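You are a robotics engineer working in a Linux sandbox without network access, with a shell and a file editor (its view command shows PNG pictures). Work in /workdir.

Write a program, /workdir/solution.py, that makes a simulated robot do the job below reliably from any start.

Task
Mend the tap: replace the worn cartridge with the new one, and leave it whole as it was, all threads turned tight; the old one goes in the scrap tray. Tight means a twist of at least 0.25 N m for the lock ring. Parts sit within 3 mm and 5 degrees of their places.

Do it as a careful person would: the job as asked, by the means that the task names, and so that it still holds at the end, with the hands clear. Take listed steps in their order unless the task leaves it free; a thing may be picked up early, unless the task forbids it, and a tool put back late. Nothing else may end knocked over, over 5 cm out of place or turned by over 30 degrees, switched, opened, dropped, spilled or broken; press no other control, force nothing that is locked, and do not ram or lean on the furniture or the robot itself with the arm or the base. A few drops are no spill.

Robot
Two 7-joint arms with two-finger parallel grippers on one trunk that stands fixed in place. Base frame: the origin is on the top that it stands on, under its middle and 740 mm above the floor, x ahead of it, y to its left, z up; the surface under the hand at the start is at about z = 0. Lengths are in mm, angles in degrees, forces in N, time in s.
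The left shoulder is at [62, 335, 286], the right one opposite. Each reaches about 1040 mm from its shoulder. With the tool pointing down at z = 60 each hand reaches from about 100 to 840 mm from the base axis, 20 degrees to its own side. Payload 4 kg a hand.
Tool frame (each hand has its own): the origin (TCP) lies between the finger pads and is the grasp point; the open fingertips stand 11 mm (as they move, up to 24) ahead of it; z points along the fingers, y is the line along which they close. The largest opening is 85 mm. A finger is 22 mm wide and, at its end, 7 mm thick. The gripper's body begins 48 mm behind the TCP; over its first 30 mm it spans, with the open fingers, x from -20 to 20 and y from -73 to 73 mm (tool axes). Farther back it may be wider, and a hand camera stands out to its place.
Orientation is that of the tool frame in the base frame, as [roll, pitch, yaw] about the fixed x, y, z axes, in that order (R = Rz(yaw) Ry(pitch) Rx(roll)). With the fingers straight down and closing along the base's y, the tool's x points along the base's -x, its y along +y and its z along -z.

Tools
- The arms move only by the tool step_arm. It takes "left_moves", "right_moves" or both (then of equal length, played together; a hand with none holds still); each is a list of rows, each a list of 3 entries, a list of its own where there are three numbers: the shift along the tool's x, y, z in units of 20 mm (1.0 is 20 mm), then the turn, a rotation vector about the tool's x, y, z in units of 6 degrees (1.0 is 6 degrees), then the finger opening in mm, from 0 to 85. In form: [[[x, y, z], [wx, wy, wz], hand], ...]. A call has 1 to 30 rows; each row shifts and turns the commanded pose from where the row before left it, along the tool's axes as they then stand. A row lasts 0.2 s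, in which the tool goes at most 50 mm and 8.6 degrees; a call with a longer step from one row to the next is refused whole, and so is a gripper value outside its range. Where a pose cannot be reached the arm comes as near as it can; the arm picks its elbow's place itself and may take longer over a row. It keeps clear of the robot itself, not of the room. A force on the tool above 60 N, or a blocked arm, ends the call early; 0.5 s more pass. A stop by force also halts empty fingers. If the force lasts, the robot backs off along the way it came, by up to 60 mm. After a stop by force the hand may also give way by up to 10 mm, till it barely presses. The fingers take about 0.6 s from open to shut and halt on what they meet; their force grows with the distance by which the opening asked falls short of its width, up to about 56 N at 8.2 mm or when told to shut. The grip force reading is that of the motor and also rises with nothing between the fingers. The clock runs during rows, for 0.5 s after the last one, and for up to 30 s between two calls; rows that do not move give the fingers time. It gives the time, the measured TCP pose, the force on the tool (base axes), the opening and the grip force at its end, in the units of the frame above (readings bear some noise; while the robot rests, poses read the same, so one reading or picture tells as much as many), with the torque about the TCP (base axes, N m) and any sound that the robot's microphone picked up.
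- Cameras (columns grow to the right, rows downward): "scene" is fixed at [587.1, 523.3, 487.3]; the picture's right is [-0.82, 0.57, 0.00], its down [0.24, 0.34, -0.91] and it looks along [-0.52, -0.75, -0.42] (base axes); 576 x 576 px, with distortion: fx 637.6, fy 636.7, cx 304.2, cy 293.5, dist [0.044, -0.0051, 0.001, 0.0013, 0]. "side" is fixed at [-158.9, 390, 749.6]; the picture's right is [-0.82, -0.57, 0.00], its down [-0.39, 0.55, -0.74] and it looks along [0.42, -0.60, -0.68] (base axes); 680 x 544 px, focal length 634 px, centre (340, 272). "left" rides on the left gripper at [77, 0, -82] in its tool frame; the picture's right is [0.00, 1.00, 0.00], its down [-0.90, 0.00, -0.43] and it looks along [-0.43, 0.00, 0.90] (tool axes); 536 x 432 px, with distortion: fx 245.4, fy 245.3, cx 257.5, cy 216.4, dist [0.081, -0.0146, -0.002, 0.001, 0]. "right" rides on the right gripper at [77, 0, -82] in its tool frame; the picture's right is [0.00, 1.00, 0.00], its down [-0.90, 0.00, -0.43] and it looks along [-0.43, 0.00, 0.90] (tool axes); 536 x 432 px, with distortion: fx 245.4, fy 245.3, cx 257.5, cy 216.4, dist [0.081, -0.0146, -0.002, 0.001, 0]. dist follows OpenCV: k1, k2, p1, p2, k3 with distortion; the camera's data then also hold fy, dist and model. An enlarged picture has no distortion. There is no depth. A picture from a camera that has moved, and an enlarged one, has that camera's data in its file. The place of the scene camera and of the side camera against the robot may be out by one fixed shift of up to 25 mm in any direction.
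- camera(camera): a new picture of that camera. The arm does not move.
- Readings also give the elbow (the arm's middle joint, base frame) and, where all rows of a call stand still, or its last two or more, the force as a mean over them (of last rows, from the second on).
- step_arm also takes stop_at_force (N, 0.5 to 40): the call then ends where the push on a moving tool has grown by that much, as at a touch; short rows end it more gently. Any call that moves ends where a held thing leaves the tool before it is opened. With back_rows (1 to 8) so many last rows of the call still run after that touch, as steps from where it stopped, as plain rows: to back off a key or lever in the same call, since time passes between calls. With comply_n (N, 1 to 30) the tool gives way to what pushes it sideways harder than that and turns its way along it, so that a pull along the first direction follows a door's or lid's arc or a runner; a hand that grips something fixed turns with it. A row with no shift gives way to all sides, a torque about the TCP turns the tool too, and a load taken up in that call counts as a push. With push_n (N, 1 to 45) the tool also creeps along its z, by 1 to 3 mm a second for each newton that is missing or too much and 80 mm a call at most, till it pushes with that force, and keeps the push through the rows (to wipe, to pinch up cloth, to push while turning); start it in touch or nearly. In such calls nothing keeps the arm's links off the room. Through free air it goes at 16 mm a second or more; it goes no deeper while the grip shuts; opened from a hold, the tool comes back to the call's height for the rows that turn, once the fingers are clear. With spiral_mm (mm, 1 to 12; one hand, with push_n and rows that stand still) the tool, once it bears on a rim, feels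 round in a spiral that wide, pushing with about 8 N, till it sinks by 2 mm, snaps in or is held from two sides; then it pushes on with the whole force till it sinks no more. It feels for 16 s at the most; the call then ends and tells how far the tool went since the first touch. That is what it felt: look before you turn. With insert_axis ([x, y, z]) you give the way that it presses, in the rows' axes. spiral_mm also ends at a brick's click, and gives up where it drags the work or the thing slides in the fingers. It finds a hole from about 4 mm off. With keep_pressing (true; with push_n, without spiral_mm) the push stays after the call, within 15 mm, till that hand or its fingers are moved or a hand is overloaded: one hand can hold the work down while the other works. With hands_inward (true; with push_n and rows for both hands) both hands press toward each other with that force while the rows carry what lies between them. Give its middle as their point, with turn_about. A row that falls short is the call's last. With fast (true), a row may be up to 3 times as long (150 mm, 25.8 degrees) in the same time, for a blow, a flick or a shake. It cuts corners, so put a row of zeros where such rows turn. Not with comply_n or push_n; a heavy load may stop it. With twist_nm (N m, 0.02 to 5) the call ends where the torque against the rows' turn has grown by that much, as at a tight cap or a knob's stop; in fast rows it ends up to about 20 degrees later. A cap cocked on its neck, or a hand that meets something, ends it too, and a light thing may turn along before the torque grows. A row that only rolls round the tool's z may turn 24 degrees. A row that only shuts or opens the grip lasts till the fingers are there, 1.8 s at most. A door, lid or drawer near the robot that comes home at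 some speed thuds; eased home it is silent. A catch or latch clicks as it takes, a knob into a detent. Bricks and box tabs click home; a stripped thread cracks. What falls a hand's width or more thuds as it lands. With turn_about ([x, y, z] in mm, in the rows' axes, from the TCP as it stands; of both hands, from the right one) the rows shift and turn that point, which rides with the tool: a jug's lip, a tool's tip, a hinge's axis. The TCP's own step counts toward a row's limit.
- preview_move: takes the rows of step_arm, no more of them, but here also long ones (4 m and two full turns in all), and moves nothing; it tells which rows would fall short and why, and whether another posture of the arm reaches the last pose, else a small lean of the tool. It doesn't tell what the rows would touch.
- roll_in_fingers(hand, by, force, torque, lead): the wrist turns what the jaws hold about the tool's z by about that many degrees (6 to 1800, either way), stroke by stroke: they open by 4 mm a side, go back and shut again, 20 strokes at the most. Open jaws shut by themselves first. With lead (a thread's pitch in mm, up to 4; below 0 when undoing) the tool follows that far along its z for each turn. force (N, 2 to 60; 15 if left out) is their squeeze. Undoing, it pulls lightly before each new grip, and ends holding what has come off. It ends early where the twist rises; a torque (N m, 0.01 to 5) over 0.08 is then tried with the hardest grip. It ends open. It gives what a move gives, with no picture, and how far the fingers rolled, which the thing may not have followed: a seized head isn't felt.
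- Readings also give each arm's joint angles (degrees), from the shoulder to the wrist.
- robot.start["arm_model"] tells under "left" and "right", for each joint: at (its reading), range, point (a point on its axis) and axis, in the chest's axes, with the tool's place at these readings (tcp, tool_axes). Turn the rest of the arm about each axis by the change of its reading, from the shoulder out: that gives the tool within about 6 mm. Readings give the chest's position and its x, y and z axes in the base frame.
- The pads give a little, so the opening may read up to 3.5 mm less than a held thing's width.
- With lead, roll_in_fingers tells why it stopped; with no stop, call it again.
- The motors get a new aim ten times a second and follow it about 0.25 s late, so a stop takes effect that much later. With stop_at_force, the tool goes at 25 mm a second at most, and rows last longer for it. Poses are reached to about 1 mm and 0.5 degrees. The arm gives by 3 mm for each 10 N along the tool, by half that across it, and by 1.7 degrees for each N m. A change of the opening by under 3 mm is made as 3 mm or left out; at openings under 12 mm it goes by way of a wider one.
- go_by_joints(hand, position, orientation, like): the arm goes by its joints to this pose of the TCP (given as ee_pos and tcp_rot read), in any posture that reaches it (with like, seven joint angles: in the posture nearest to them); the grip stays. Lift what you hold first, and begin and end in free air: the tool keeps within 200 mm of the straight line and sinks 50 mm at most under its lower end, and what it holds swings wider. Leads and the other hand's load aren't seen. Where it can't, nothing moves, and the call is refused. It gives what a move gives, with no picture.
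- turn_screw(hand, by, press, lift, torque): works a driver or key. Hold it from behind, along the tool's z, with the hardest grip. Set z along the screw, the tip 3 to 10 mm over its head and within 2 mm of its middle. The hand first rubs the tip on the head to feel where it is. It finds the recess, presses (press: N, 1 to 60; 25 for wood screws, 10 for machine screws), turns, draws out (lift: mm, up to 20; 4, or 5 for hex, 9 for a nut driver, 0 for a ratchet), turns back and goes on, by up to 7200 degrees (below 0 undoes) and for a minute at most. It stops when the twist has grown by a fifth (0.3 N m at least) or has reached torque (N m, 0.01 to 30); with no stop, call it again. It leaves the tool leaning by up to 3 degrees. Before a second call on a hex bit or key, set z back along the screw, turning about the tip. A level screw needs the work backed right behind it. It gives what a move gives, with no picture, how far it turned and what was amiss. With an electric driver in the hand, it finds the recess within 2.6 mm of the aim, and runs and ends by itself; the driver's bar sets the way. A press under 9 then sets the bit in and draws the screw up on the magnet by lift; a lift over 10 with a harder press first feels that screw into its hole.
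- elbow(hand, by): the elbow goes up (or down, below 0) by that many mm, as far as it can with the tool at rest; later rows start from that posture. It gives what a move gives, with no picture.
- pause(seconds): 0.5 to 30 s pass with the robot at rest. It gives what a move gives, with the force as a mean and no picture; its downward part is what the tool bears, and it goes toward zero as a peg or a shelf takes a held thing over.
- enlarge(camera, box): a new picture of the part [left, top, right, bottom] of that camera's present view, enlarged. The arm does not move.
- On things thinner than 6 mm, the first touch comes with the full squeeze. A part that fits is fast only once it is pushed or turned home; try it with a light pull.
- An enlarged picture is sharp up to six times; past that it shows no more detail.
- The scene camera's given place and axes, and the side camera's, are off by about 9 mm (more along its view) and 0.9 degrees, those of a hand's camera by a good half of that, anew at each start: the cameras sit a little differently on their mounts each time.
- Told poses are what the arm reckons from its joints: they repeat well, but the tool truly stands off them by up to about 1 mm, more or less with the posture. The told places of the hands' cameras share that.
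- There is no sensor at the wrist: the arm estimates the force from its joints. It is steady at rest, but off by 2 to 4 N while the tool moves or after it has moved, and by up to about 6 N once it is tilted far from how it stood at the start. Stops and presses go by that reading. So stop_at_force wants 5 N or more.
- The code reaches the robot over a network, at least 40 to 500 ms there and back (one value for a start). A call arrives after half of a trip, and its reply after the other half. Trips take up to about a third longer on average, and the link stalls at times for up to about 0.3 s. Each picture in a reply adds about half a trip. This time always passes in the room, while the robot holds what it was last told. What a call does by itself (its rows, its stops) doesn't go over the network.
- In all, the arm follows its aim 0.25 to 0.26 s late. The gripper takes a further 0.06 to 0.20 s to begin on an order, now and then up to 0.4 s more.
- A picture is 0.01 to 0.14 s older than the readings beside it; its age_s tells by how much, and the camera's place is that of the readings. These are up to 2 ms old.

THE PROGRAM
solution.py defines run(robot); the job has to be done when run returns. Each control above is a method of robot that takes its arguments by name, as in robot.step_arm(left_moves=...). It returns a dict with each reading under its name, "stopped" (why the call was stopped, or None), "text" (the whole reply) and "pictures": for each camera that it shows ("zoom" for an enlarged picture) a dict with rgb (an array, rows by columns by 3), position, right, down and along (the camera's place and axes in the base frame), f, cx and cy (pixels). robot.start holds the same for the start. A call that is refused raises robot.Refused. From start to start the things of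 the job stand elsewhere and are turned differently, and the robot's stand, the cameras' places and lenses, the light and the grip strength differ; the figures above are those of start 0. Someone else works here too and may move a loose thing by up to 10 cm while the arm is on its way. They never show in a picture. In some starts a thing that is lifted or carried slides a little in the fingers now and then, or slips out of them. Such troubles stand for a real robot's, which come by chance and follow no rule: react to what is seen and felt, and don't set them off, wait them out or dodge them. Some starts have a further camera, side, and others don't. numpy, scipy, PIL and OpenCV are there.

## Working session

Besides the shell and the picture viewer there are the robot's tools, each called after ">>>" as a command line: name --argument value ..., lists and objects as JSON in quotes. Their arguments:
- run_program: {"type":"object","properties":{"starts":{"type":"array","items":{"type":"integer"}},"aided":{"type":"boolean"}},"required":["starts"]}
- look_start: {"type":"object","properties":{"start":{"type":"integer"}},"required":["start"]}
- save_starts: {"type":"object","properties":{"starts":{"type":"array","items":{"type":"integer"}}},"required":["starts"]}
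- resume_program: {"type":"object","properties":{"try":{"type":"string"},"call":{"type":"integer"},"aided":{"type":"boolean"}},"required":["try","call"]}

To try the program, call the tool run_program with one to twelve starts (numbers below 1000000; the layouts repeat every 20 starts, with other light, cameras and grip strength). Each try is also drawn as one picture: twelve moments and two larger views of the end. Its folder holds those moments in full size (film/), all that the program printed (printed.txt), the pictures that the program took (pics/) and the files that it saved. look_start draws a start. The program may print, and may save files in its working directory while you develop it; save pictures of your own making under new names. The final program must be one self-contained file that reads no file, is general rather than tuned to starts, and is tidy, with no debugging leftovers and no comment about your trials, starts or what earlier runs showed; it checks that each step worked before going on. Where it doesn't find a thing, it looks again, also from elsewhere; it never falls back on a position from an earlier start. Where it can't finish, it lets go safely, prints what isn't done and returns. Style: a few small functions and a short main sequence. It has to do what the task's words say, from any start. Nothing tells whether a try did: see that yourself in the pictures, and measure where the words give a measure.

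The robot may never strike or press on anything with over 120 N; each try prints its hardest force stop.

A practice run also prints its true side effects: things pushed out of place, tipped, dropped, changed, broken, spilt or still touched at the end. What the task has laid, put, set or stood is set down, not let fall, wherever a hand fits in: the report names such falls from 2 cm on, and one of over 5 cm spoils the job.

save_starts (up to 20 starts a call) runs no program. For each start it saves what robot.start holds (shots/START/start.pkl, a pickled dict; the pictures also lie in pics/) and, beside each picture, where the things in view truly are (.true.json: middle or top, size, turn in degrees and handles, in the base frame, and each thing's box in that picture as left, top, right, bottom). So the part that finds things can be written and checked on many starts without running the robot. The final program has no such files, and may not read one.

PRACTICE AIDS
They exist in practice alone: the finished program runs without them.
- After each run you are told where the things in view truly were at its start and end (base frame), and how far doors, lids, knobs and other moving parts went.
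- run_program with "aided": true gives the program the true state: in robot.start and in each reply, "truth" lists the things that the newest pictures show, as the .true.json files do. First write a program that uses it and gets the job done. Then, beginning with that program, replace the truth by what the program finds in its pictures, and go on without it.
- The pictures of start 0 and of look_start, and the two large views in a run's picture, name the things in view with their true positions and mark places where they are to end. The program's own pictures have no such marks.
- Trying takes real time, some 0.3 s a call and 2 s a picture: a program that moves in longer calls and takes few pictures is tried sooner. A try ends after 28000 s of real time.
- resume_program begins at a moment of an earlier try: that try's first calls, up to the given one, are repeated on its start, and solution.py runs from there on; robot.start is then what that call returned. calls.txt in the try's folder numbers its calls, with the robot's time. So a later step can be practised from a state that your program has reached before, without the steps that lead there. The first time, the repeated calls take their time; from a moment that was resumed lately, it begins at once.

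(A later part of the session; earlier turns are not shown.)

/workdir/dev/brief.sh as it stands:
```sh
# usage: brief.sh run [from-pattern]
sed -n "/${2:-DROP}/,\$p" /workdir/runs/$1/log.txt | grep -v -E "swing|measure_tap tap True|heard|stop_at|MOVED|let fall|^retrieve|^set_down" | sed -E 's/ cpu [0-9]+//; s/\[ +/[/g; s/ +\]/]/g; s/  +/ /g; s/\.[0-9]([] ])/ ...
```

```bash
cd /workdir; for s in 3 16; do echo == $s; bash dev/brief.sh 032_start$s | grep -E "DROP|LANDED|grasp|shove|!!|slipped|inspect.* (0\.[5-9][0-9]?|0|1) [0-9]{2,}|False" | sed -E 's/leads.*//; s/rel (tap )?\[[^]]*\]//' | cut -c1-112 | uniq| head -52; done
```

```text
== 3
 DROP lever from [289 50 137 90]
 LANDED lever [291.0, 83.0, 145]  yaw -91 tilt 0 
 inspect lever at [289 50 125] 0.84 373 [289 50 126 89 1] err [-1 1 -0 0] pic 33
 grasp lever width 48 turn 180 lean 0 world lean 0 direct True leeway 16 righted 0
 DROP dome from [288 50 116 89]
 LANDED dome [290.0, 50.0, 111]  yaw -93 tilt 0 
 inspect dome at [189 -55 20] 0.64 26 [169 -65 21 -46 126] err [-121 -115 -77 -133] pic 44
 inspect dome at [289 50 125] 0.88 283 [289 50 99 -63 0] err [-0 0 0 -150] pic 56
 grasp dome width 56 turn 0 lean 0 world lean 0 direct True leeway 9 righted 0
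 DROP lock ring from [288 50 120 174]
 LANDED lock ring [290.0, 50.0, 113]  yaw -18 tilt 0 
 inspect lock ring at [142 -105 20] 0.15 -13 [118 -99 0 154 109] err [-171 -149 -105 -7] pic 73
 inspect lock ring at [289 50 125] 0.88 289 [289 50 106 116 0] err [-0 0 0 -45] pic 79
 grasp lock ring width 50 turn 0 lean 0 world lean 0 direct True leeway 9 righted 0
 DROP worn cartridge from [289 50 106 0]
 LANDED worn cartridge [291.0, 50.0, 122]  yaw -90 tilt 1 
 inspect worn cartridge at [370 -295 20] 0 21 [352 -295 32 10 166] err [62 -345 -53 10] pic 99
 inspect worn cartridge at [289 50 125] 0.69 281 [288 50 86 0 0] err [-1 0 0 0] pic 102
 grasp worn cartridge width 10 turn 0 lean 0 world lean 0 direct True leeway 34 righted 0
 grasp new cartridge width 10 turn 0 lean 0 world lean 0 direct True leeway 37 righted 0
 DROP new cartridge from [289 49 114 -0]
 LANDED new cartridge [291.0, 50.0, 123]  yaw -90 tilt 0 
 inspect new cartridge at [289 50 125] 0 291 [288 50 87 -0 0] err [-1 -0 0 -0] pic 130
 grasp new cartridge width 10 turn 0 lean 0 world lean 0 direct True leeway 35 righted 0
 grasp lock ring width 50 turn 0 lean 0 world lean 0 direct True leeway 83 righted 0
 DROP lock ring from [289 50 144 173]
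 LANDED lock ring [290.0, 50.0, 113]  yaw 39 tilt 0 
 !! 2034 [282 265 342] ['right hand out of reach, approached as far as the arm can: row 2 (row 2: joint 6 at its
 inspect lock ring at [289 50 125] 0.89 294 [289 50 106 114 0] err [-0 0 0 -104] pic 162
 grasp lock ring width 50 turn 0 lean 0 world lean 0 direct True leeway 9 righted 0
 grasp dome width 56 turn 0 lean 0 world lean 0 direct True leeway 41 righted 0
 DROP dome from [288 50 144 89]
 LANDED dome [290.0, 50.0, 111]  yaw 62 tilt 0 
 inspect dome at [189 -55 20] 0.69 28 [169 -67 17 -57 119] err [-120 -117 -81 60] pic 176
 inspect dome at [283 285 20] 0.44 20 [305 269 3 1 76] err [15 219 -95 119] pic 179
 inspect dome at [142 -105 20] 0.53 10 [138 -99 22 -35 92] err [-151 -149 -76 82] pic 182
 inspect dome at [289 50 125] 0.87 282 [289 49 99 29 0] err [-0 -0 0 147] pic 187
 grasp dome width 56 turn 60 lean 0 world lean 0 direct True leeway 9 righted 0
 grasp lever width 48 turn 180 lean 0 world lean 0 direct True leeway 24 righted 0
 DROP lever from [289 50 144 89]
 LANDED lever [290.0, 88.0, 143]  yaw -91 tilt 17 
 !! 2747 [234 299 309] ['right hand out of reach, approached as far as the arm can: row 2 (row 2: joint 4 at its
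 inspect lever at [289 50 125] 0.82 363 [289 50 135 89 17] TRUE [290.0, 88.0, 143] -91 tilt 17 pic 209
 grasp lever width 48 turn 180 lean 0 world lean 17 direct True leeway 21 righted 0
== 16
 DROP lever from [239 -0 135 90]
 LANDED lever [240.0, 33.0, 145]  yaw -90 tilt 0 
 inspect lever at [115 365 20] 0.53 12 [120 367 41 94 132] err [-119 368 -85 4] pic 28
 inspect lever at [239 0 125] 0.88 420 [239 0 126 89 1] err [-0 0 -0 -1] pic 29
 grasp lever width 48 turn 180 lean 0 world lean 0 direct True leeway 16 righted 0
 DROP dome from [239 -0 106 89]
 LANDED dome [240.0, 0.0, 111]  yaw -92 tilt 0 
 inspect dome at [310 -165 20] 0.56 34 [293 -166 22 -68 128] err [53 -166 -76 -156] pic 40
 inspect dome at [239 0 125] 0.89 295 [239 0 99 -66 0] err [-0 0 0 -154] pic 48
 grasp dome width 56 turn 30 lean 0 world lean 0 direct True leeway 9 righted 0
 DROP lock ring from [239 -0 112 176]
 LANDED lock ring [240.0, 0.0, 113]  yaw -18 tilt 0 
 inspect lock ring at [239 0 125] 0.88 290 [239 -0 106 0 0] err [-0 -0 0 -161] pic 71
 grasp lock ring width 50 turn 120 lean 0 world lean 0 direct True leeway 9 righted 0
 DROP worn cartridge from [240 0 104 0]
 LANDED worn cartridge [242.0, 0.0, 121]  yaw -90 tilt 0 
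 inspect worn cartridge at [239 0 125] 0.75 344 [239 -0 85 -0 0] err [-0 -0 0 -0] pic 90
 grasp worn cartridge width 10 turn 0 lean 0 world lean 0 direct True leeway 33 righted 0
 grasp new cartridge width 10 turn -90 lean 30 world lean 30 direct True leeway 43 righted 0
 DROP new cartridge from [239 1 114 0]
 LANDED new cartridge [246.0, 0.0, 138]  yaw 89 tilt 13 
 inspect new cartridge at [239 1 125] 0.85 473 [238 -0 103 178 12] TRUE [246.0, 0.0, 138] 89 tilt 13 pic 115
 grasp new cartridge width 10 turn 0 lean 0 world lean 13 direct True leeway 47 righted 0
 grasp lock ring width 50 turn 0 lean 0 world lean 0 direct True leeway 35 righted 0
 DROP lock ring from [239 0 144 176]
 LANDED lock ring [240.0, 0.0, 113]  yaw 155 tilt 0 
 inspect lock ring at [239 0 125] 0.87 282 [239 -0 105 30 0] err [-0 -0 -0 55] pic 140
 grasp lock ring width 50 turn 90 lean 0 world lean 0 direct True leeway 9 righted 0
 grasp dome width 56 turn 0 lean 0 world lean 0 direct True leeway 78 righted 0
 DROP dome from [239 0 145 89]
 LANDED dome [240.0, -1.0, 111]  yaw 68 tilt 0 
 inspect dome at [310 -155 20] 0.57 33 [295 -167 23 -55 124] err [55 -166 -75 56] pic 157
 inspect dome at [239 0 125] 0.91 304 [239 -0 99 -20 0] err [-0 0 0 91] pic 166
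 grasp dome width 56 turn 60 lean 0 world lean 0 direct True leeway 9 righted 0
 grasp lever width 48 turn 180 lean 0 world lean 0 direct True leeway 32 righted 0
 DROP lever from [238 -0 145 90]
 LANDED lever [240.0, 36.0, 145]  yaw -91 tilt 11 
 inspect lever at [239 -0 125] 0.87 418 [239 -0 133 89 11] TRUE [240.0, 36.0, 145] -91 tilt 11 pic 188
 grasp lever width 48 turn 180 lean 0 world lean 11 direct True leeway 21 righted 0
```

```bash
cd /workdir; wc -l dev/src/*; cat dev/build.sh; cat dev/src/10_head* dev/src/12_shapes* dev/src/15_things*
```

```text
  101 dev/src/10_head.py
   82 dev/src/12_shapes.py
  111 dev/src/15_things.py
  223 dev/src/20_arm.py
  214 dev/src/30_view.py
  217 dev/src/35_room.py
  194 dev/src/40_eyes.py
  371 dev/src/50_job.py
 1513 total
# usage: build.sh [log [extra files]]
cd /workdir; cat dev/src/[1-5]*.py > solution.py
if [ "$1" = log ]; then shift; cat dev/tail_log.py "$@" >> solution.py; fi
python3 -m py_compile solution.py && wc -l solution.py
"""Mends a mixer tap: takes it apart, scraps the worn cartridge and rebuilds it round the new one.

The right hand does the work and finds everything with its own camera. The left hand holds
the tap down when a pull would lift it. Lengths are in mm, angles in degrees, forces in N.
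"""
import itertools
from contextlib import suppress
from copy import copy
from dataclasses import dataclass, replace

import cv2
import numpy as np
from scipy.spatial.transform import Rotation as Rot

UP = np.array([0.0, 0.0, 1.0])


class Trouble(Exception):
    """A step that could not be done."""


class Dropped(Exception):
    """The part in the hand has slipped out."""


def wrap(angle):
    return (angle + 180.0) % 360.0 - 180.0


def heading(angle):
    return np.array([np.cos(np.radians(angle)), np.sin(np.radians(angle))])


def bearing(v):
    return float(np.degrees(np.arctan2(v[1], v[0])))


def at(xy, z):
    return np.array([xy[0], xy[1], z], float)


def spin(yaw):
    return Rot.from_euler("z", yaw, degrees=True)


@dataclass(frozen=True)
class Pose:
    """A frame: of a tool, of a camera or of a thing, whose origin is the middle of its foot."""
    p: np.ndarray
    rot: Rot

    def __mul__(self, other):
        return Pose(self.p + self.rot.apply(other.p), self.rot * other.rot)

    def inverse(self):
        return Pose(-self.rot.inv().apply(self.p), self.rot.inv())

    def apply(self, points):
        return self.p + self.rot.apply(points)

    def raised(self, by):
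        return Pose(self.p + by * UP, self.rot)

    def level(self, z):
        return Pose(at(self.p, z), self.rot)

    def backed(self, by):
        return Pose(self.apply(-by * UP), self.rot)

    def off(self, other):
        """How far two poses are apart, a degree counting as a millimetre."""
        return max(np.linalg.norm(self.p - other.p), np.degrees((self.rot.inv() * other.rot).magnitude()))

    @property
    def yaw(self):
        return bearing(self.rot.apply([1, 0, 0]))


def standing(xy, yaw=0.0, z=0.0):
    return Pose(at(xy, z), spin(yaw))


def tilt_of(rot):
    return np.degrees(np.arccos(np.clip(rot.apply(UP)[2], -1, 1)))


def levelled(pose):
    """A measured pose that is all but upright, or all but on the table, made exactly so."""
    return pose if tilt_of(pose.rot) > 7 else standing(pose.p, pose.yaw, pose.p[2] * (pose.p[2] > 8))


def downward(yaw, lean=0.0, sideways=0.0):
    """Fingers down and the camera on the side `yaw`, to which the wrist leans by `lean`."""
    return spin(yaw) * Rot.from_euler("xy", [180 + sideways, lean], degrees=True)


def yaw_and_tilt(rot):
    back = -rot.apply(UP)
    axis = np.cross(UP, back)
    tilt = axis / max(np.linalg.norm(axis), 1e-9) * np.arccos(np.clip(back[2], -1, 1))
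    return bearing((Rot.from_rotvec(-tilt) * rot).apply([1, 0, 0])), tilt


# ---------------------------------------------------------------- shapes

class Solid:
    """A closed profile of (out, up) points swept round a rectangle, or round a point for a turned part.

    `half` gives the rectangle's half sides, `slope` its rise along x, `step` the spacing of edge points.
    """

    def __init__(self, profile, colour=None, half=(0, 0), middle=(0, 0), slope=0.0, step=2.0):
        profile = np.array(profile, float)
        self.colour, self.half, self.slope = colour, np.array(half), slope
        self.origin, self.axes = at(middle, profile[:, 1].min() - 1), np.eye(3)
        profile[:, 1] -= self.origin[2]
        width, height = profile.max(axis=0)
        section = np.zeros((int(4 * height) + 8, int(4 * width) + 8), np.uint8)
        cv2.fillPoly(section, [np.rint(4 * profile).astype(np.int32)], 1)
        self.section = cv2.erode(section, np.ones((3, 3))) > 0
        self.edges = self.edge_points(profile, step)
        size = self.half + width
        trial = self.placed(np.random.default_rng(0).uniform([*-size, 0], [*size, height], (600, 3)))
        self.flesh = trial[self.holds(trial)][:40 if colour else 0]

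    def placed(self, points):
        return self.origin + points + self.slope * points[..., :1] * UP

    def moved(self, pose):
        other = copy(self)
        other.origin, other.axes = pose.apply(self.origin), pose.rot.as_matrix() @ self.axes
        other.flesh, other.edges = pose.apply(self.flesh), self.edges @ pose.rot.as_matrix().T
        other.edges[:, 0] += pose.p
        return other

    def holds(self, points):
        x, y, z = np.moveaxis((points - self.origin) @ self.axes, -1, 0)
        out = np.hypot(np.maximum(np.abs(x) - self.half[0], 0), np.maximum(np.abs(y) - self.half[1], 0))
        rows, columns = self.section.shape
        return self.section[np.clip(4 * (z - self.slope * x) + 0.5, 0, rows - 1).astype(int),
                            np.minimum(4 * out + 0.5, columns - 1).astype(int)]

    def edge_points(self, profile, step):
        """Points on the edges of its faces: place, direction and the normals of the two faces that meet there."""
        n = 13 if profile[:, 0].max() > 2 else 3
        angles = np.concatenate([np.linspace(a, a + 90, n) for a in range(0, 360, 90)])
        corners = np.repeat([[1, 1], [-1, 1], [-1, -1], [1, -1]], n, axis=0) * self.half
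        flat = corners + profile[:, None, :1] * heading(angles).T
        grid = self.placed(np.dstack([flat, np.repeat(profile[:, 1:], 4 * n, axis=1)]))
        run = np.roll(profile, -1, axis=0) - profile
        outward = heading((angles + np.r_[angles[1:], 360]) / 2).T
        normals = np.dstack([run[:, None, 1:] * outward, np.repeat(-run[:, :1], 4 * n, axis=1)])
        normals[..., 0] -= self.slope * normals[..., 2]
        normals /= np.linalg.norm(normals, axis=-1, keepdims=True)
        edges = np.vstack([np.stack([grid, np.roll(grid, -1, way) - grid, normals, np.roll(normals, 1, 1 - way)], 2)
                           [profile[:, 0] > 0] for way in (1, 0)]).reshape(-1, 4, 3)
        length = np.linalg.norm(edges[:, 1], axis=1)
        ends = np.cumsum(length)
        marks = np.arange(step / 2, ends[-1], step)
        i = np.searchsorted(ends, marks)
        points = edges[i]
        points[:, 1] /= length[i, None]
        points[:, 0] += points[:, 1] * (marks - ends[i] + length[i])[:, None]
        return points


def outline(shape, eye, most=2000):
    """The edge points of some solids that show from `eye`, each with the normal of the plane through edge and eye."""
    edges = np.vstack([solid.edges for solid in shape])
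    facing = np.einsum("ij,ikj->ik", eye - edges[:, 0], edges[:, 2:]) > 0
    sharp = np.einsum("ij,ij->i", edges[:, 2], edges[:, 3]) < 0.85
    edges = edges[(facing[:, 0] != facing[:, 1]) | (sharp & facing[:, 0])]
    rays = (eye - edges[:, 0]) / np.linalg.norm(eye - edges[:, 0], axis=1, keepdims=True)
    normals = np.cross(edges[:, 1], rays)
    ends = np.cumsum(np.linalg.norm(normals, axis=1))
    even = np.searchsorted(ends, np.linspace(0.01, ends[-1] - 0.01, min(most, int(ends[-1]))))
    way = edges[even, :1] + rays[even, None] * np.r_[0.8, 1.6, 3, 5, 8:40:4, 40:160:10][:, None]
    shown = even[~np.any([solid.holds(way).any(axis=1) for solid in shape], axis=0)]
    return edges[shown, 0], normals[shown]


def post(radius, bottom, top):
    return [(0, bottom), (radius, bottom), (radius, top), (0, top)]


# ---------------------------------------------------------------- the things

def turned(roll=0.0, pitch=0.0, step=15):
    return tuple(Rot.from_euler("xyz", [roll, pitch, yaw], degrees=True) for yaw in range(0, 360, step))


@dataclass(frozen=True, eq=False)
class Thing:
    """Its origin is the middle of its foot; its x axis points to the spout, the handle or the rib.

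    `blocks` enclose it; each is x, y, half length, half width, rounding, bottom, top.
    `shape` is what it looks like, `rests` are the ways in which it can lie, `waist` is the height of its middle
    and `extent` is how far from there a picture has to reach.
    """
    name: str
    blocks: tuple
    shape: tuple = ()
    rests: tuple = turned()
    waist: float = 15.0
    extent: float = 90.0

    def middle(self, pose):
        return pose.apply(self.waist * UP)

    def resting(self, xy, rot):
        """Its pose on the table with its middle over a point."""
        lowest = min(rot.apply(solid.edges[:, 0])[:, 2].min() for solid in self.shape)
        return Pose(at(xy - rot.apply(self.waist * UP)[:2], -lowest if tilt_of(rot) > 1 else 0), rot)

    def floor(self, pose):
        """The height of what it lies on."""
        return max(pose.p[2] - self.resting(pose.p[:2], pose.rot).p[2], 0)


@dataclass(frozen=True, eq=False)
class Part(Thing):
    width: float = 0.0      # between the fingers
    tips: float = 0.0       # height of the fingertips over its foot when it is held
    seat: float = 0.0       # height of its foot in the tap
    front: float = 0.0      # direction of its x axis in the tap
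    turns: tuple = ()       # sides on which the camera may be when it is held
    spans: tuple = ()       # where to grip it when it has toppled: x, height, width, lines along which to close
    recovers: float = 50.0  # tilt from which it drops back on its foot


ANY_AXIS = tuple(rot for tilt in range(0, 181, 15) for rot in turned(0, tilt, int(16 / (heading(tilt)[1] + 0.01))))
ANY_SIDE = tuple(range(0, 360, 30))
ROUND_RESTS = turned(step=360) + turned(180, step=360) + turned(90)
RADIAL, ACROSS, AXIAL = turned(), turned(step=180), turned(90, step=360) + turned(-90, step=360)


def cartridge(name, colour):
    return Part(name, ((0, 0, 0, 0, 20, 0, 21), (0, 0, 0, 0, 20, 21, 42), (0, 0, 0, 0, 12, 42, 71)),
                (Solid([(0, 1), (17.35, 1), (17.5, 40.2), (16.7, 41), (0, 41)], colour),
                 Solid([(0, 41), (12, 41), (12, 54.2), (11.2, 55), (0, 55)]),
                 Solid(post(0.8, 55, 70.7), half=(3.65, 3.65), step=1),
                 Solid(post(0.6, 4, 39), half=(1.5, 2.6), middle=(17.9, 0), step=0.7)),
                turned() + turned(0, 90), waist=30, extent=55, width=10, tips=56.5, seat=70, front=-90,
                turns=(0, 90, 270, 180), spans=((0, 24, 36, RADIAL), (0, 36, 70, AXIAL)), recovers=12)


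TRUNK = Thing("trunk", ((0, 0, 0, 0, 57, 0, 50), (-22, 0, 92, 24, 10, 0, 118),
                        (60, 330, 0, 0, 52, 0, 330), (60, -330, 0, 0, 52, 0, 330),
                        *((-0.27 * (z - 110), 0, 0, 0, 24, z - 25, z + 25) for z in range(135, 800, 50))))
TAP = Thing("tap", ((5, 0, 77, 54, 0, 0, 18), (0, 0, 0, 0, 30, 0, 110), (64, 0, 64, 17, 0, 45, 92)),
            (Solid([(0, 0), (1.5, 0), (1.5, 16.5), (0.01, 18), (0, 18)], "grey", (75.5, 52.5), (5, 0), step=4),
             Solid([(0, 18), (31, 18), (31, 20.7), (28, 21.7), (28, 97.8), (22, 99.3), (22, 110.6), (18.7, 110.6),
                    (18.7, 70), (0, 70)]),
             Solid(post(1, 62, 79.5), half=(47.5, 14.3), middle=(73.5, 0), slope=0.21, step=4)), turned(step=12))
UNDER_SPOUT = Thing("space under the spout", ((76, 0, 50, 16, 0, 0, 50),))
TRAY = Thing("scrap tray", ((51, 0, 4, 55, 0, 0, 30), (-51, 0, 4, 55, 0, 0, 30),
                            (0, 51, 55, 4, 0, 0, 30), (0, -51, 55, 4, 0, 0, 30)),
             (Solid([(0, 0), (10, 0), (10, 29), (7, 29), (7, 4), (0, 4)], "red", (45, 40), step=4),), turned()[:12])
LEAFLET = Thing("leaflet", tuple((0.28 * z, 0, 97 - 0.28 * z, 211, 0, z, z + 22) for z in range(0, 264, 22)),
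                (Solid(post(1, 130, 134), "grey", (75, 209.5), (-20.5, 0), slope=1.73, step=12),),
                tuple(spin(yaw) for yaw in range(-42, 43, 6)))
LEVER = Part("lever", ((0, 0, 0, 0, 24, 0, 27), *((x, 0, 0, 0, 14, 15, 38) for x in (35, 57, 79))),
             (Solid([(0, 1), (24, 1), (24, 18), (21, 25.2), (0, 25.2)], "grey"),
              Solid(post(1, 24, 29.4), "grey", (36, 8.55), (53.7, 0), slope=0.13),
              *(Solid(post(2.65, 24.5, 25.8), middle=(9, y), step=1) for y in (4, -4))),
             turned() + turned(180, -8) + turned(90, 12) + turned(-90, 12),
             waist=12, width=48, tips=2.0, seat=125, turns=(180, 210, 150), recovers=53,
             spans=((0, 11, 48, RADIAL), (0, 13, 25, AXIAL), (60, 31, 19, ACROSS), (60, 28, 6, AXIAL)))
DOME = Part("dome", ((0, 0, 0, 0, 28, 0, 24),),
            (Solid([(26, -0.9), (28, -0.9), (28, 12), (27.3, 20.2), (24.8, 22.3), (21, 23.7), (13.9, 24.3),
                    (13.9, 19.3), (26, 18.3)], "grey"),),
            ROUND_RESTS, waist=12, extent=55, width=56, tips=3.0, seat=98, turns=ANY_SIDE, spans=((0, 10, 56, RADIAL),))
RING = Part("lock ring", ((0, 0, 0, 0, 25, 0, 15),),
            (Solid([(22, -0.5), (25.15, -0.5), (25.15, 13.6), (24.5, 15), (13.3, 15), (13.3, 11), (22, 11)], "brass"),),
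            ROUND_RESTS, waist=7, extent=55, width=50, tips=2.0, seat=100, turns=ANY_SIDE, spans=((0, 7, 50, RADIAL),))
NEW, WORN = cartridge("new cartridge", "blue"), cartridge("worn cartridge", "tan")


def gaps(balls, thing, pose):
    """How far each ball (x, y, z, radius) is from a thing."""
    b = np.array(thing.blocks, float)[:, None, :]
    local = pose.inverse().apply(balls[:, :3])
    flat = np.linalg.norm(np.maximum(np.abs(local[:, :2] - b[..., :2]) - b[..., 2:4], 0), axis=-1) - b[..., 4]
    high = np.maximum(b[..., 5] - local[:, 2], local[:, 2] - b[..., 6])
    return np.hypot(np.maximum(flat, 0), np.maximum(high, 0)).min(axis=0) - balls[:, 3]


def part_balls(part, pose):
    b = np.array(part.blocks, float)
    return np.c_[pose.apply(np.c_[b[:, :2], b[:, 5:].mean(axis=1)]), np.hypot(b[:, 4], (b[:, 6] - b[:, 5]) / 2)]


def apart(balls, others):
    return (np.linalg.norm(balls[:, None, :3] - others[:, :3], axis=-1) - balls[:, 3:] - others[:, 3]).min()
```

```bash
cd /workdir; cat dev/src/20_arm* dev/src/30_view*
```

```text
# ---------------------------------------------------------------- the arms

UPPER_ARM, FOREARM, HAND_LENGTH = 421.0, 314.5, 309.5


def tip_ahead(opening):
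    """How far the fingertips stand ahead of the TCP."""
    return np.sqrt(57.0 ** 2 - (opening / 2 - 6) ** 2) - 33.0


def slant_of(rot):
    """The sine of the slope of the line along which the fingers close."""
    return abs(rot.apply([0, 1, 0])[2])


def fingertips(point, rot, opening):
    """The tool's pose that has the lowest corner of the fingertips level with a point."""
    corner = 11 * abs(rot.apply([1, 0, 0])[2])
    return Pose(point + corner * UP, rot).backed(tip_ahead(opening))


def hand_balls(pose, opening):
    """The hand as balls: rows of x, y, z, radius."""
    w, tip = opening / 2, tip_ahead(opening)
    side = [(x, w + 4, tip - z, 6) for x in (-6, 6) for z in (6, 16)]
    side += [(0, w + 11, tip - 36, 16), (0, w / 2 + 32, tip - 56, 20), (0, w / 4 + 42, -62, 21), (52, 25, -150, 27)]
    middle = [(0, 0, -70, 30), (0, 0, -100, 42), (0, 0, -135, 47), (0, 0, -175, 49), (0, 0, -220, 50),
              (0, 0, -265, 52), (0, 0, -310, 58), (81, 0, -92, 22), (55, 0, -108, 16)]
    balls = np.array(side + [(x, -y, z, r) for x, y, z, r in side] + middle, float)
    return np.c_[pose.apply(balls[:, :3]), balls[:, 3]]


def over_table(balls):
    """The height over the table of all but the fingertips."""
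    return (balls[:, 2] - balls[:, 3])[balls[:, 3] > 6].min()


@dataclass(frozen=True)
class Grip:
    """A way to hold a part: the tool's pose in the part's frame, and the width between the fingers.

    `direct` says that the part can be built into the tap with this grip.
    """
    part: Part
    tool: Pose
    width: float
    direct: bool = False

    @property
    def opening(self):
        return min(self.width + 24.0, 85.0)


class Link:
    """The robot, its newest reading and the sounds heard since they were last asked for."""

    def __init__(self, robot):
        self.robot, self.reading, self.sounds = robot, robot.start, ""

    def call(self, name, **arguments):
        self.reading = getattr(self.robot, name)(**arguments)
        self.sounds += " " + str(self.reading.get("heard", ""))
        return self.reading

    def heard(self, sound):
        sounds, self.sounds = self.sounds, ""
        return sound in sounds


class Arm:
    """One arm, moved in the base frame. `grip` is how it holds a part, or None; `other` is the other arm."""

    def __init__(self, link, side):
        self.link, self.side = link, side
        self.sign = 1 if side == "right" else -1
        self.shoulder = np.array([60.0, -330.0 * self.sign, 286.0])
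        self.opening, self.grip, self.other = 85.0, None, None

    def read(self, name):
        return np.array(self.link.reading[f"{self.side}_{name}"], float)

    @property
    def pose(self):
        return Pose(self.read("ee_pos"), Rot.from_euler("xyz", self.read("tcp_rot"), degrees=True))

    @property
    def z(self):
        return self.read("ee_pos")[2]

    @property
    def lift(self):
        """The upward force on the tool."""
        return self.read("wrist_force")[2]

    def balls(self, pose):
        if self.grip is None:
            return hand_balls(pose, self.opening)
        return np.r_[hand_balls(pose, self.grip.width), part_balls(self.grip.part, pose * self.grip.tool.inverse())]

    def body(self):
        """The whole arm as balls, as it stands."""
        joints = [self.shoulder, self.read("elbow"), self.pose.backed(HAND_LENGTH).p]
        links = np.vstack([np.linspace(a, b, 8) for a, b in zip(joints, joints[1:])])
        return np.r_[hand_balls(self.pose, self.read("opening")), np.c_[links, np.full(len(links), 55)]]

    def apart(self, balls):
        """How far some balls are from the other arm."""
        return apart(balls, self.other.body())

    def outward(self, pose):
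        return bearing(pose.backed(HAND_LENGTH).p - self.shoulder)

    def posture(self, pose, twist=160):
        """Joint angles with the elbow up, or None where the pose is not comfortably in reach."""
        wrist = pose.backed(HAND_LENGTH).p - self.shoulder
        d = np.linalg.norm(wrist)
        if not 253 < d < 715 or np.hypot(*wrist[:2]) < 90 or abs(bearing(wrist)) > 150:
            return None
        bend = np.degrees(np.arccos((d * d - UPPER_ARM ** 2 - FOREARM ** 2) / (2 * UPPER_ARM * FOREARM)))
        rise = np.degrees(np.arccos(wrist[2] / d) - np.arcsin(FOREARM * np.sin(np.radians(bend)) / d))
        forearm = Rot.from_euler("ZY", [bearing(wrist), rise + bend], degrees=True)
        m = (forearm.inv() * pose.rot * spin(180)).as_matrix()
        swivel = (bearing(m[:2, 2]) + 90) % 180 - 90
        nod = np.degrees(np.arctan2(m[:2, 2] @ heading(swivel), m[2, 2]))
        both = np.degrees(np.arctan2(m[1, 0] - m[0, 1], m[0, 0] + m[1, 1]))
        if abs(nod) > 110 or abs(both) > twist:
            return None
        s = self.sign
        return [s * bearing(wrist), rise, 0.0, bend, -s * swivel, nod, -s * wrap(both - swivel)]

    def line(self, start, end, step=40.0):
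        """Poses on the straight way between two poses, turning the way round that the wrist allows."""
        (yaw0, tilt0), (yaw1, tilt1) = yaw_and_tilt(start.rot), yaw_and_tilt(end.rot)
        turn = wrap(yaw1 - yaw0)
        if abs(turn) > 15 or np.hypot(*(end.p - start.p)[:2]) > 150:
            out0, out1 = self.outward(start), self.outward(end)
            twist = self.sign * self.read("joint angles")[6]
            turn = wrap(out1 - out0) + wrap(yaw1 - out1) - (twist + wrap(yaw0 - out0 - twist))
        angle = np.hypot(turn, np.degrees(np.linalg.norm(tilt1 - tilt0)))
        n = int(np.ceil(max(np.linalg.norm(end.p - start.p) / step, angle / 6.5, 1)))
        return [Pose(start.p + t * (end.p - start.p),
                     Rot.from_rotvec(tilt0 + t * (tilt1 - tilt0)) * downward(yaw0 + t * turn))
                for t in np.linspace(0, 1, n + 1)]

    def row(self, shift=(0, 0, 0), turn=(0, 0, 0)):
        return [[float(v) / 20 for v in shift], [float(v) / 6 for v in turn], 0.0 if self.grip else float(self.opening)]

    def check_grip(self):
        if self.grip and self.read("opening") < max(self.grip.width - 6, self.grip.width / 2):
            part, self.grip = self.grip.part, None
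            raise Dropped(f"the {part.name} slipped out of the fingers")

    def play(self, rows, **options):
        """Runs rows; gives the reason if they were stopped."""
        for i in range(0, len(rows), 30):
            stopped = self.link.call("step_arm", **{f"{self.side}_moves": rows[i:i + 30]}, **options)["stopped"]
            self.check_grip()
            if stopped:
                return stopped
        return None

    def move(self, pose, step=40.0, **options):
        """Goes straight to a pose; tells whether nothing stopped it."""
        for _ in range(3):
            way = self.line(self.pose, pose, step)
            steps = [a.inverse() * b for a, b in zip(way, way[1:])]
            stopped = self.play([self.row(s.p, s.rot.as_rotvec(degrees=True)) for s in steps], **options)
            if not stopped or "left the tool" not in stopped:
                break
        return not stopped

    def settle(self, pose, within=0.6):
        for _ in range(4):
            if self.pose.off(pose) > within:
                self.move(pose, 10)

    def nudge(self, up):
        """Shifts the commanded pose up or down, which keeps whatever force the arm already exerts."""
        self.play([self.row(self.pose.rot.inv().apply(up * UP))])

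    def touch(self, z, force=6.0):
        """Sinks until something is felt; False if it reached z untouched."""
        return not self.move(self.pose.level(z), 3, stop_at_force=force)

    def jaws(self, opening):
        self.grip, self.opening = None, opening
        self.play([self.row()])

    def clasp(self, grip):
        """Shuts the fingers; tells whether they hold something of the right width."""
        self.jaws(0)
        if abs(self.read("opening") - grip.width) < 3.5:
            self.grip = grip
        else:
            self.jaws(grip.opening)
        return self.grip is not None

    def reach(self, pose):
        """Moves through free air; tells whether the arm got there."""
        if self.pose.off(pose) > 1.5 and not self.move(pose):
            raise Trouble("the hand met something on its way")
        return self.pose.off(pose) < 5

    def swing(self, pose):
        """Goes by the joints, in free air, into the posture with the elbow up; False if it is refused."""
        like = self.posture(pose, 180)
        if like is None:
            return False
        try:
            self.link.call("go_by_joints", hand=self.side, position=pose.p.tolist(), like=[float(v) for v in like],
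                           orientation=pose.rot.as_euler("xyz", degrees=True).tolist())
        except self.link.robot.Refused:
            return False
        self.check_grip()
        return True

    def square(self):
        """Brings the elbow back over the hand, from where turns of the wrist make it wander."""
        if abs(self.read("joint angles")[2]) > 20:
            self.swing(self.pose.raised(20))
        return True


# ---------------------------------------------------------------- fitting shapes to pictures

COLOURS = ("table", "grey", "blue", "red", "tan", "brass")


def twist(six):
    return Pose(six[:3], Rot.from_rotvec(six[3:], degrees=True))


def camera_pose(shot):
    axes = np.array([shot["right"], shot["down"], shot["along"]], float).T
    return Pose(np.array(shot["position"], float), Rot.from_matrix(axes))


def colour_layers(tint):
    """A mask for each of COLOURS, from how far the tint is redder and bluer than the table's."""
    red, blue = tint
    pink = red + 0.55 * blue
    return np.array([(abs(pink) < 0.06) & (abs(blue - 0.05) < 0.18), pink > 0.06, blue - red > 0.35,
                     (red > 0.45) & (blue > -0.08), (red > 0.14) & (abs(blue + 0.17) < 0.13), blue < -0.3])


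def framed(layers):
    return np.pad(layers, ((0, 0), (1, 1), (1, 1)))


def paint_of(shape):
    """Points inside a shape and the colours that they show."""
    return (np.vstack([solid.flesh for solid in shape]),
            np.array([COLOURS.index(solid.colour) for solid in shape for _ in solid.flesh]))


class View:
    """An enlarged picture, the pose of the camera that took it, and what the hand (given as balls) leaves in sight."""

    def __init__(self, shot, mount, table, hand):
        self.camera = camera_pose(shot) * mount
        self.f, self.centre = shot["f"], np.float32([shot["cx"], shot["cy"]]) - 0.5
        light = cv2.GaussianBlur(np.log(np.asarray(shot["rgb"], np.float32) + 25), (0, 0), 1.0)
        dx, dy = (cv2.Sobel(light, -1, *axis) for axis in ((1, 0), (0, 1)))
        self.grain = np.dstack([(dx * dx - dy * dy).sum(axis=2), (2 * dx * dy).sum(axis=2)])
        self.contrast = np.linalg.norm(self.grain, axis=2) ** 0.5
        self.faint = max(3 * np.percentile(self.contrast, 30), 0.08)
        self.tint = framed([light[..., 0] - light[..., 1], light[..., 2] - light[..., 1]])
        self.sight = np.zeros_like(self.tint[:1], bool)
        self.sight[0, 5:-5, 5:-5] = True
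        self.hide(hand)
        self.sort_colours(table)

    def hide(self, balls):
        sight = np.uint8(self.sight[0])
        for seen, radius in zip(self.camera.inverse().apply(balls[:, :3]), balls[:, 3]):
            if seen[2] > 1.5 * radius:
                cv2.circle(sight, self.pixels(seen).astype(int).tolist(), int(1.1 * self.f * radius / seen[2]), 0, -1)
        self.sight = sight[None] > 0

    def sort_colours(self, table):
        self.colours = colour_layers(self.tint - table[:, None, None]) & self.sight

    def pixels(self, seen):
        """Pixels of points that are given in the camera's frame."""
        return self.centre + self.f * seen[..., :2] / np.maximum(seen[..., 2:], 1)

    def look_up(self, layers, which, seen):
        """The values that layers of the picture's size have at points in the camera's frame; 0 outside."""
        column, row = np.moveaxis(self.pixels(seen) + 1.5, -1, 0)
        return layers[which, np.clip(row, 0, layers.shape[1] - 1).astype(int),
                      np.clip(column, 0, layers.shape[2] - 1).astype(int)]

    def sample(self, layers, which, points):
        return self.look_up(layers, which, self.camera.inverse().apply(points))

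    def novelty(self, earlier):
        """A layer that tells how thickly edges lie that an earlier picture from the same place lacks."""
        new = self.contrast > 2 * np.maximum(cv2.dilate(earlier.contrast, np.ones((3, 3))), self.faint)
        return cv2.GaussianBlur(np.float32(framed([new]) & self.sight & earlier.sight)[0], (0, 0), self.f / 35)[None]

    def nearness(self, blur):
        """A layer for each of eight directions: how near a pixel is to an edge that runs that way."""
        angle = np.arctan2(self.grain[..., 1], self.grain[..., 0])
        dx, dy = (np.int16(1000 * self.contrast * part(angle / 2)) for part in (np.cos, np.sin))
        edges = cv2.Canny(dx, dy, 1000 * self.faint, 2000 * self.faint, L2gradient=True) > 0
        layers = []
        for direction in np.arange(8) * np.pi / 4:
            distance = cv2.distanceTransform(np.uint8(~(edges & (np.cos(angle - direction) > 0.8))), cv2.DIST_L2, 3)
            near = np.exp(-0.5 * (np.minimum(distance, 99) / blur) ** 2)
            layers.append(near - 0.7 * cv2.blur(near, (int(10 * blur) | 1,) * 2))
        return framed(layers) * self.sight

    def scan(self, shape, poses, shifts, blur):
        """How well the picture shows a shape, to within `blur`, at each pose moved by each shift."""
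        distance = np.median([np.linalg.norm(pose.p - self.camera.p) for pose in poses])
        layers = np.vstack([self.nearness(max(blur * self.f / distance, 1)), self.colours])
        flesh, paint = paint_of(shape)
        shifts, scores = self.camera.rot.inv().apply(shifts).astype(np.float32), []
        for pose in poses:
            seen = self.camera.inverse() * pose
            points, normals = outline(shape, seen.inverse().p, 140)
            across = seen.rot.apply(normals)
            which = np.r_[np.rint(np.arctan2(across[:, 1], across[:, 0]) * 8 / np.pi).astype(int) % 8, 8 + paint]
            values = self.look_up(layers, which[:, None], np.float32(seen.apply(np.r_[points, flesh]))[:, None] + shifts)
            scores.append(values[:len(points)].mean(axis=0) + 0.3 * values[len(points):].mean(axis=0))
        return np.array(scores)

    def match(self, shape, seen, reach):
        """Looks across each edge of a shape, whose pose is given in the camera's frame, for an edge of the picture.

        Gives the points, the planes through the eye in which the edges were found, and how plain they were.
        """
        points, normals = outline(shape, seen.inverse().p)
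        inside = self.look_up(self.sight, 0, seen.apply(points))
        if not inside.any():
            return np.zeros((0, 3)), np.zeros((0, 3)), np.zeros(0)
        points, across = points[inside], seen.rot.apply(normals[inside])[:, :2]
        spots = self.pixels(seen.apply(points))
        across /= np.linalg.norm(across, axis=1, keepdims=True)
        span = np.maximum(reach * self.f / seen.apply(points)[:, 2:], 1.5)
        steps = np.arange(-int(span.max()) - 2, int(span.max()) + 3)
        line = (spots[:, None] + steps[:, None] * across[:, None]).astype(np.float32)
        doubled = np.c_[across[:, 0] ** 2 - across[:, 1] ** 2, 2 * across[:, 0] * across[:, 1]]
        grain = cv2.remap(self.grain, line, None, cv2.INTER_LINEAR)
        along = np.einsum("ijk,ik->ij", grain, doubled)
        edge = np.sqrt(np.maximum(along, 0))
        before, here, after = edge[:, :-2], edge[:, 1:-1], edge[:, 2:]
        peak = (here > before) & (here >= after) & (along > 0.75 * np.linalg.norm(grain, axis=2))[:, 1:-1]
        offset = steps[1:-1] + 0.5 * (after - before) / np.maximum(2 * here - before - after, 1e-6)
        plain = peak * (here > self.faint) * (np.abs(offset) < span) * here / (here + 2 * self.faint)
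        best = np.arange(len(points)), np.argmax(plain * np.exp(-(offset / span) ** 2), axis=1)
        found = (spots + np.where(plain[best] > 0, offset[best], 0)[:, None] * across - self.centre) / self.f
        planes = np.c_[across, -np.sum(across * found, axis=1)]
        return points, planes / np.linalg.norm(planes, axis=1, keepdims=True), plain[best]

    def tally(self, shape, pose, reach):
        """Of a shape's edge points and of its coloured points: how many are confirmed, and how many are in sight."""
        seen = self.camera.inverse() * pose
        plain = self.match(shape, seen, reach)[2]
        flesh, paint = paint_of(shape)
        return (np.count_nonzero(plain), len(plain), self.look_up(self.colours, paint, seen.apply(flesh)).sum(),
                self.look_up(self.sight, 0, seen.apply(flesh)).sum())


@dataclass(frozen=True)
class Fit:
    """A pose for a shape: `share` (0 to 1) of what should show does, `weight` is the evidence in all."""
    pose: Pose
    share: float
    weight: float


def judge(views, shape, pose, reach):
    found, edges, coloured, flesh = np.sum([view.tally(shape, pose, reach) for view in views], axis=0)
    found *= min(0.3 + 2 * coloured / (flesh + 1), 1)
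    return Fit(pose, found / max(edges, 40), found - 0.4 * edges)


def refine(views, shape, pose, slack, reaches=(3, 2, 1.2, 0.8, 0.6), mount_slack=(0,) * 6):
    """Draws a shape onto the edges in the pictures; gives its pose and the correction of the camera's mount.

    The slacks say how far each may be off, along and about x, y and z of the base and of the camera.
    """
    slack, x = np.array([*slack, *mount_slack], float), np.zeros(12)

    def changed(x):
        change = twist((x * slack)[:6])
        return Pose(pose.p + change.p, change.rot * pose.rot), twist((x * slack)[6:])

    def seen(x):
        thing, mount = changed(x)
        return [(view.camera * mount).inverse() * thing for view in views]

    def misses(x):
        return np.concatenate([np.einsum("ij,ij->i", s.apply(m[0]), m[1]) for s, m in zip(seen(x), matches)])

    for reach in reaches:
        matches = [view.match(shape, s, reach) for view, s in zip(views, seen(x))]
        miss, plain = misses(x), np.concatenate([m[2] for m in matches])
        slopes = np.transpose([(misses(x + d) - miss) * 100 if s else 0 * miss for d, s in zip(np.eye(12) / 100, slack)])
        change = np.zeros(12)
        for _ in range(6):
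            weighted = slopes.T * (plain / (1 + (3 * (miss + slopes @ change) / reach) ** 2))
            change = -np.linalg.solve(weighted @ slopes + np.eye(12), weighted @ miss + x)
        x = x + change
    return changed(x)


def grid(radius, step, heights=(0,)):
    """Shifts that fill a square."""
    line = np.arange(-radius + step / 2, radius, step)
    return np.array([(x, y, z) for x in line for y in line for z in heights])


def likeliest(views, shape, poses, shifts, step, count):
    """Tries every pose with every shift; gives the best few poses, each with its best shift."""
    scores = sum(view.scan(shape, poses, shifts, 0.75 * step) for view in views)
    return [Pose(poses[i].p + shifts[scores[i].argmax()], poses[i].rot) for i in np.argsort(-scores.max(axis=1))[:count]]


def locate(views, shape, poses, shifts, step, slack, count=4):
    """Refines the likeliest poses and gives the best fit."""
    reaches = step * np.array([1.5, 1.2, 0.9, 0.6, 0.4, 0.3])
    return max((judge(views, shape, refine(views, shape, pose, slack, reaches)[0], reaches[-1])
                for pose in likeliest(views, shape, poses, shifts, step, count)), key=lambda fit: fit.weight)


def locate_tilted(views, part, point):
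    """Finds a part near a point however it is turned: first its round body, then what stands out from that."""
    body, slack = part.shape[:1], (3, 3, 3, 6, 6, 6)
    poses = [Pose(point - rot.apply(part.waist * UP), rot) for rot in ANY_AXIS]
    poses = [refine(views, body, pose, slack, (5, 4, 3, 2))[0]
             for pose in likeliest(views, body, poses, grid(40, 4, range(-16, 25, 4)), 4, 30)]
    poses = [pose * standing((0, 0), yaw) for pose in poses for yaw in range(0, 360, 8 if part.shape[1:] else 360)]
    return locate(views, part.shape, poses, grid(1, 2), 3, slack, 20)
```

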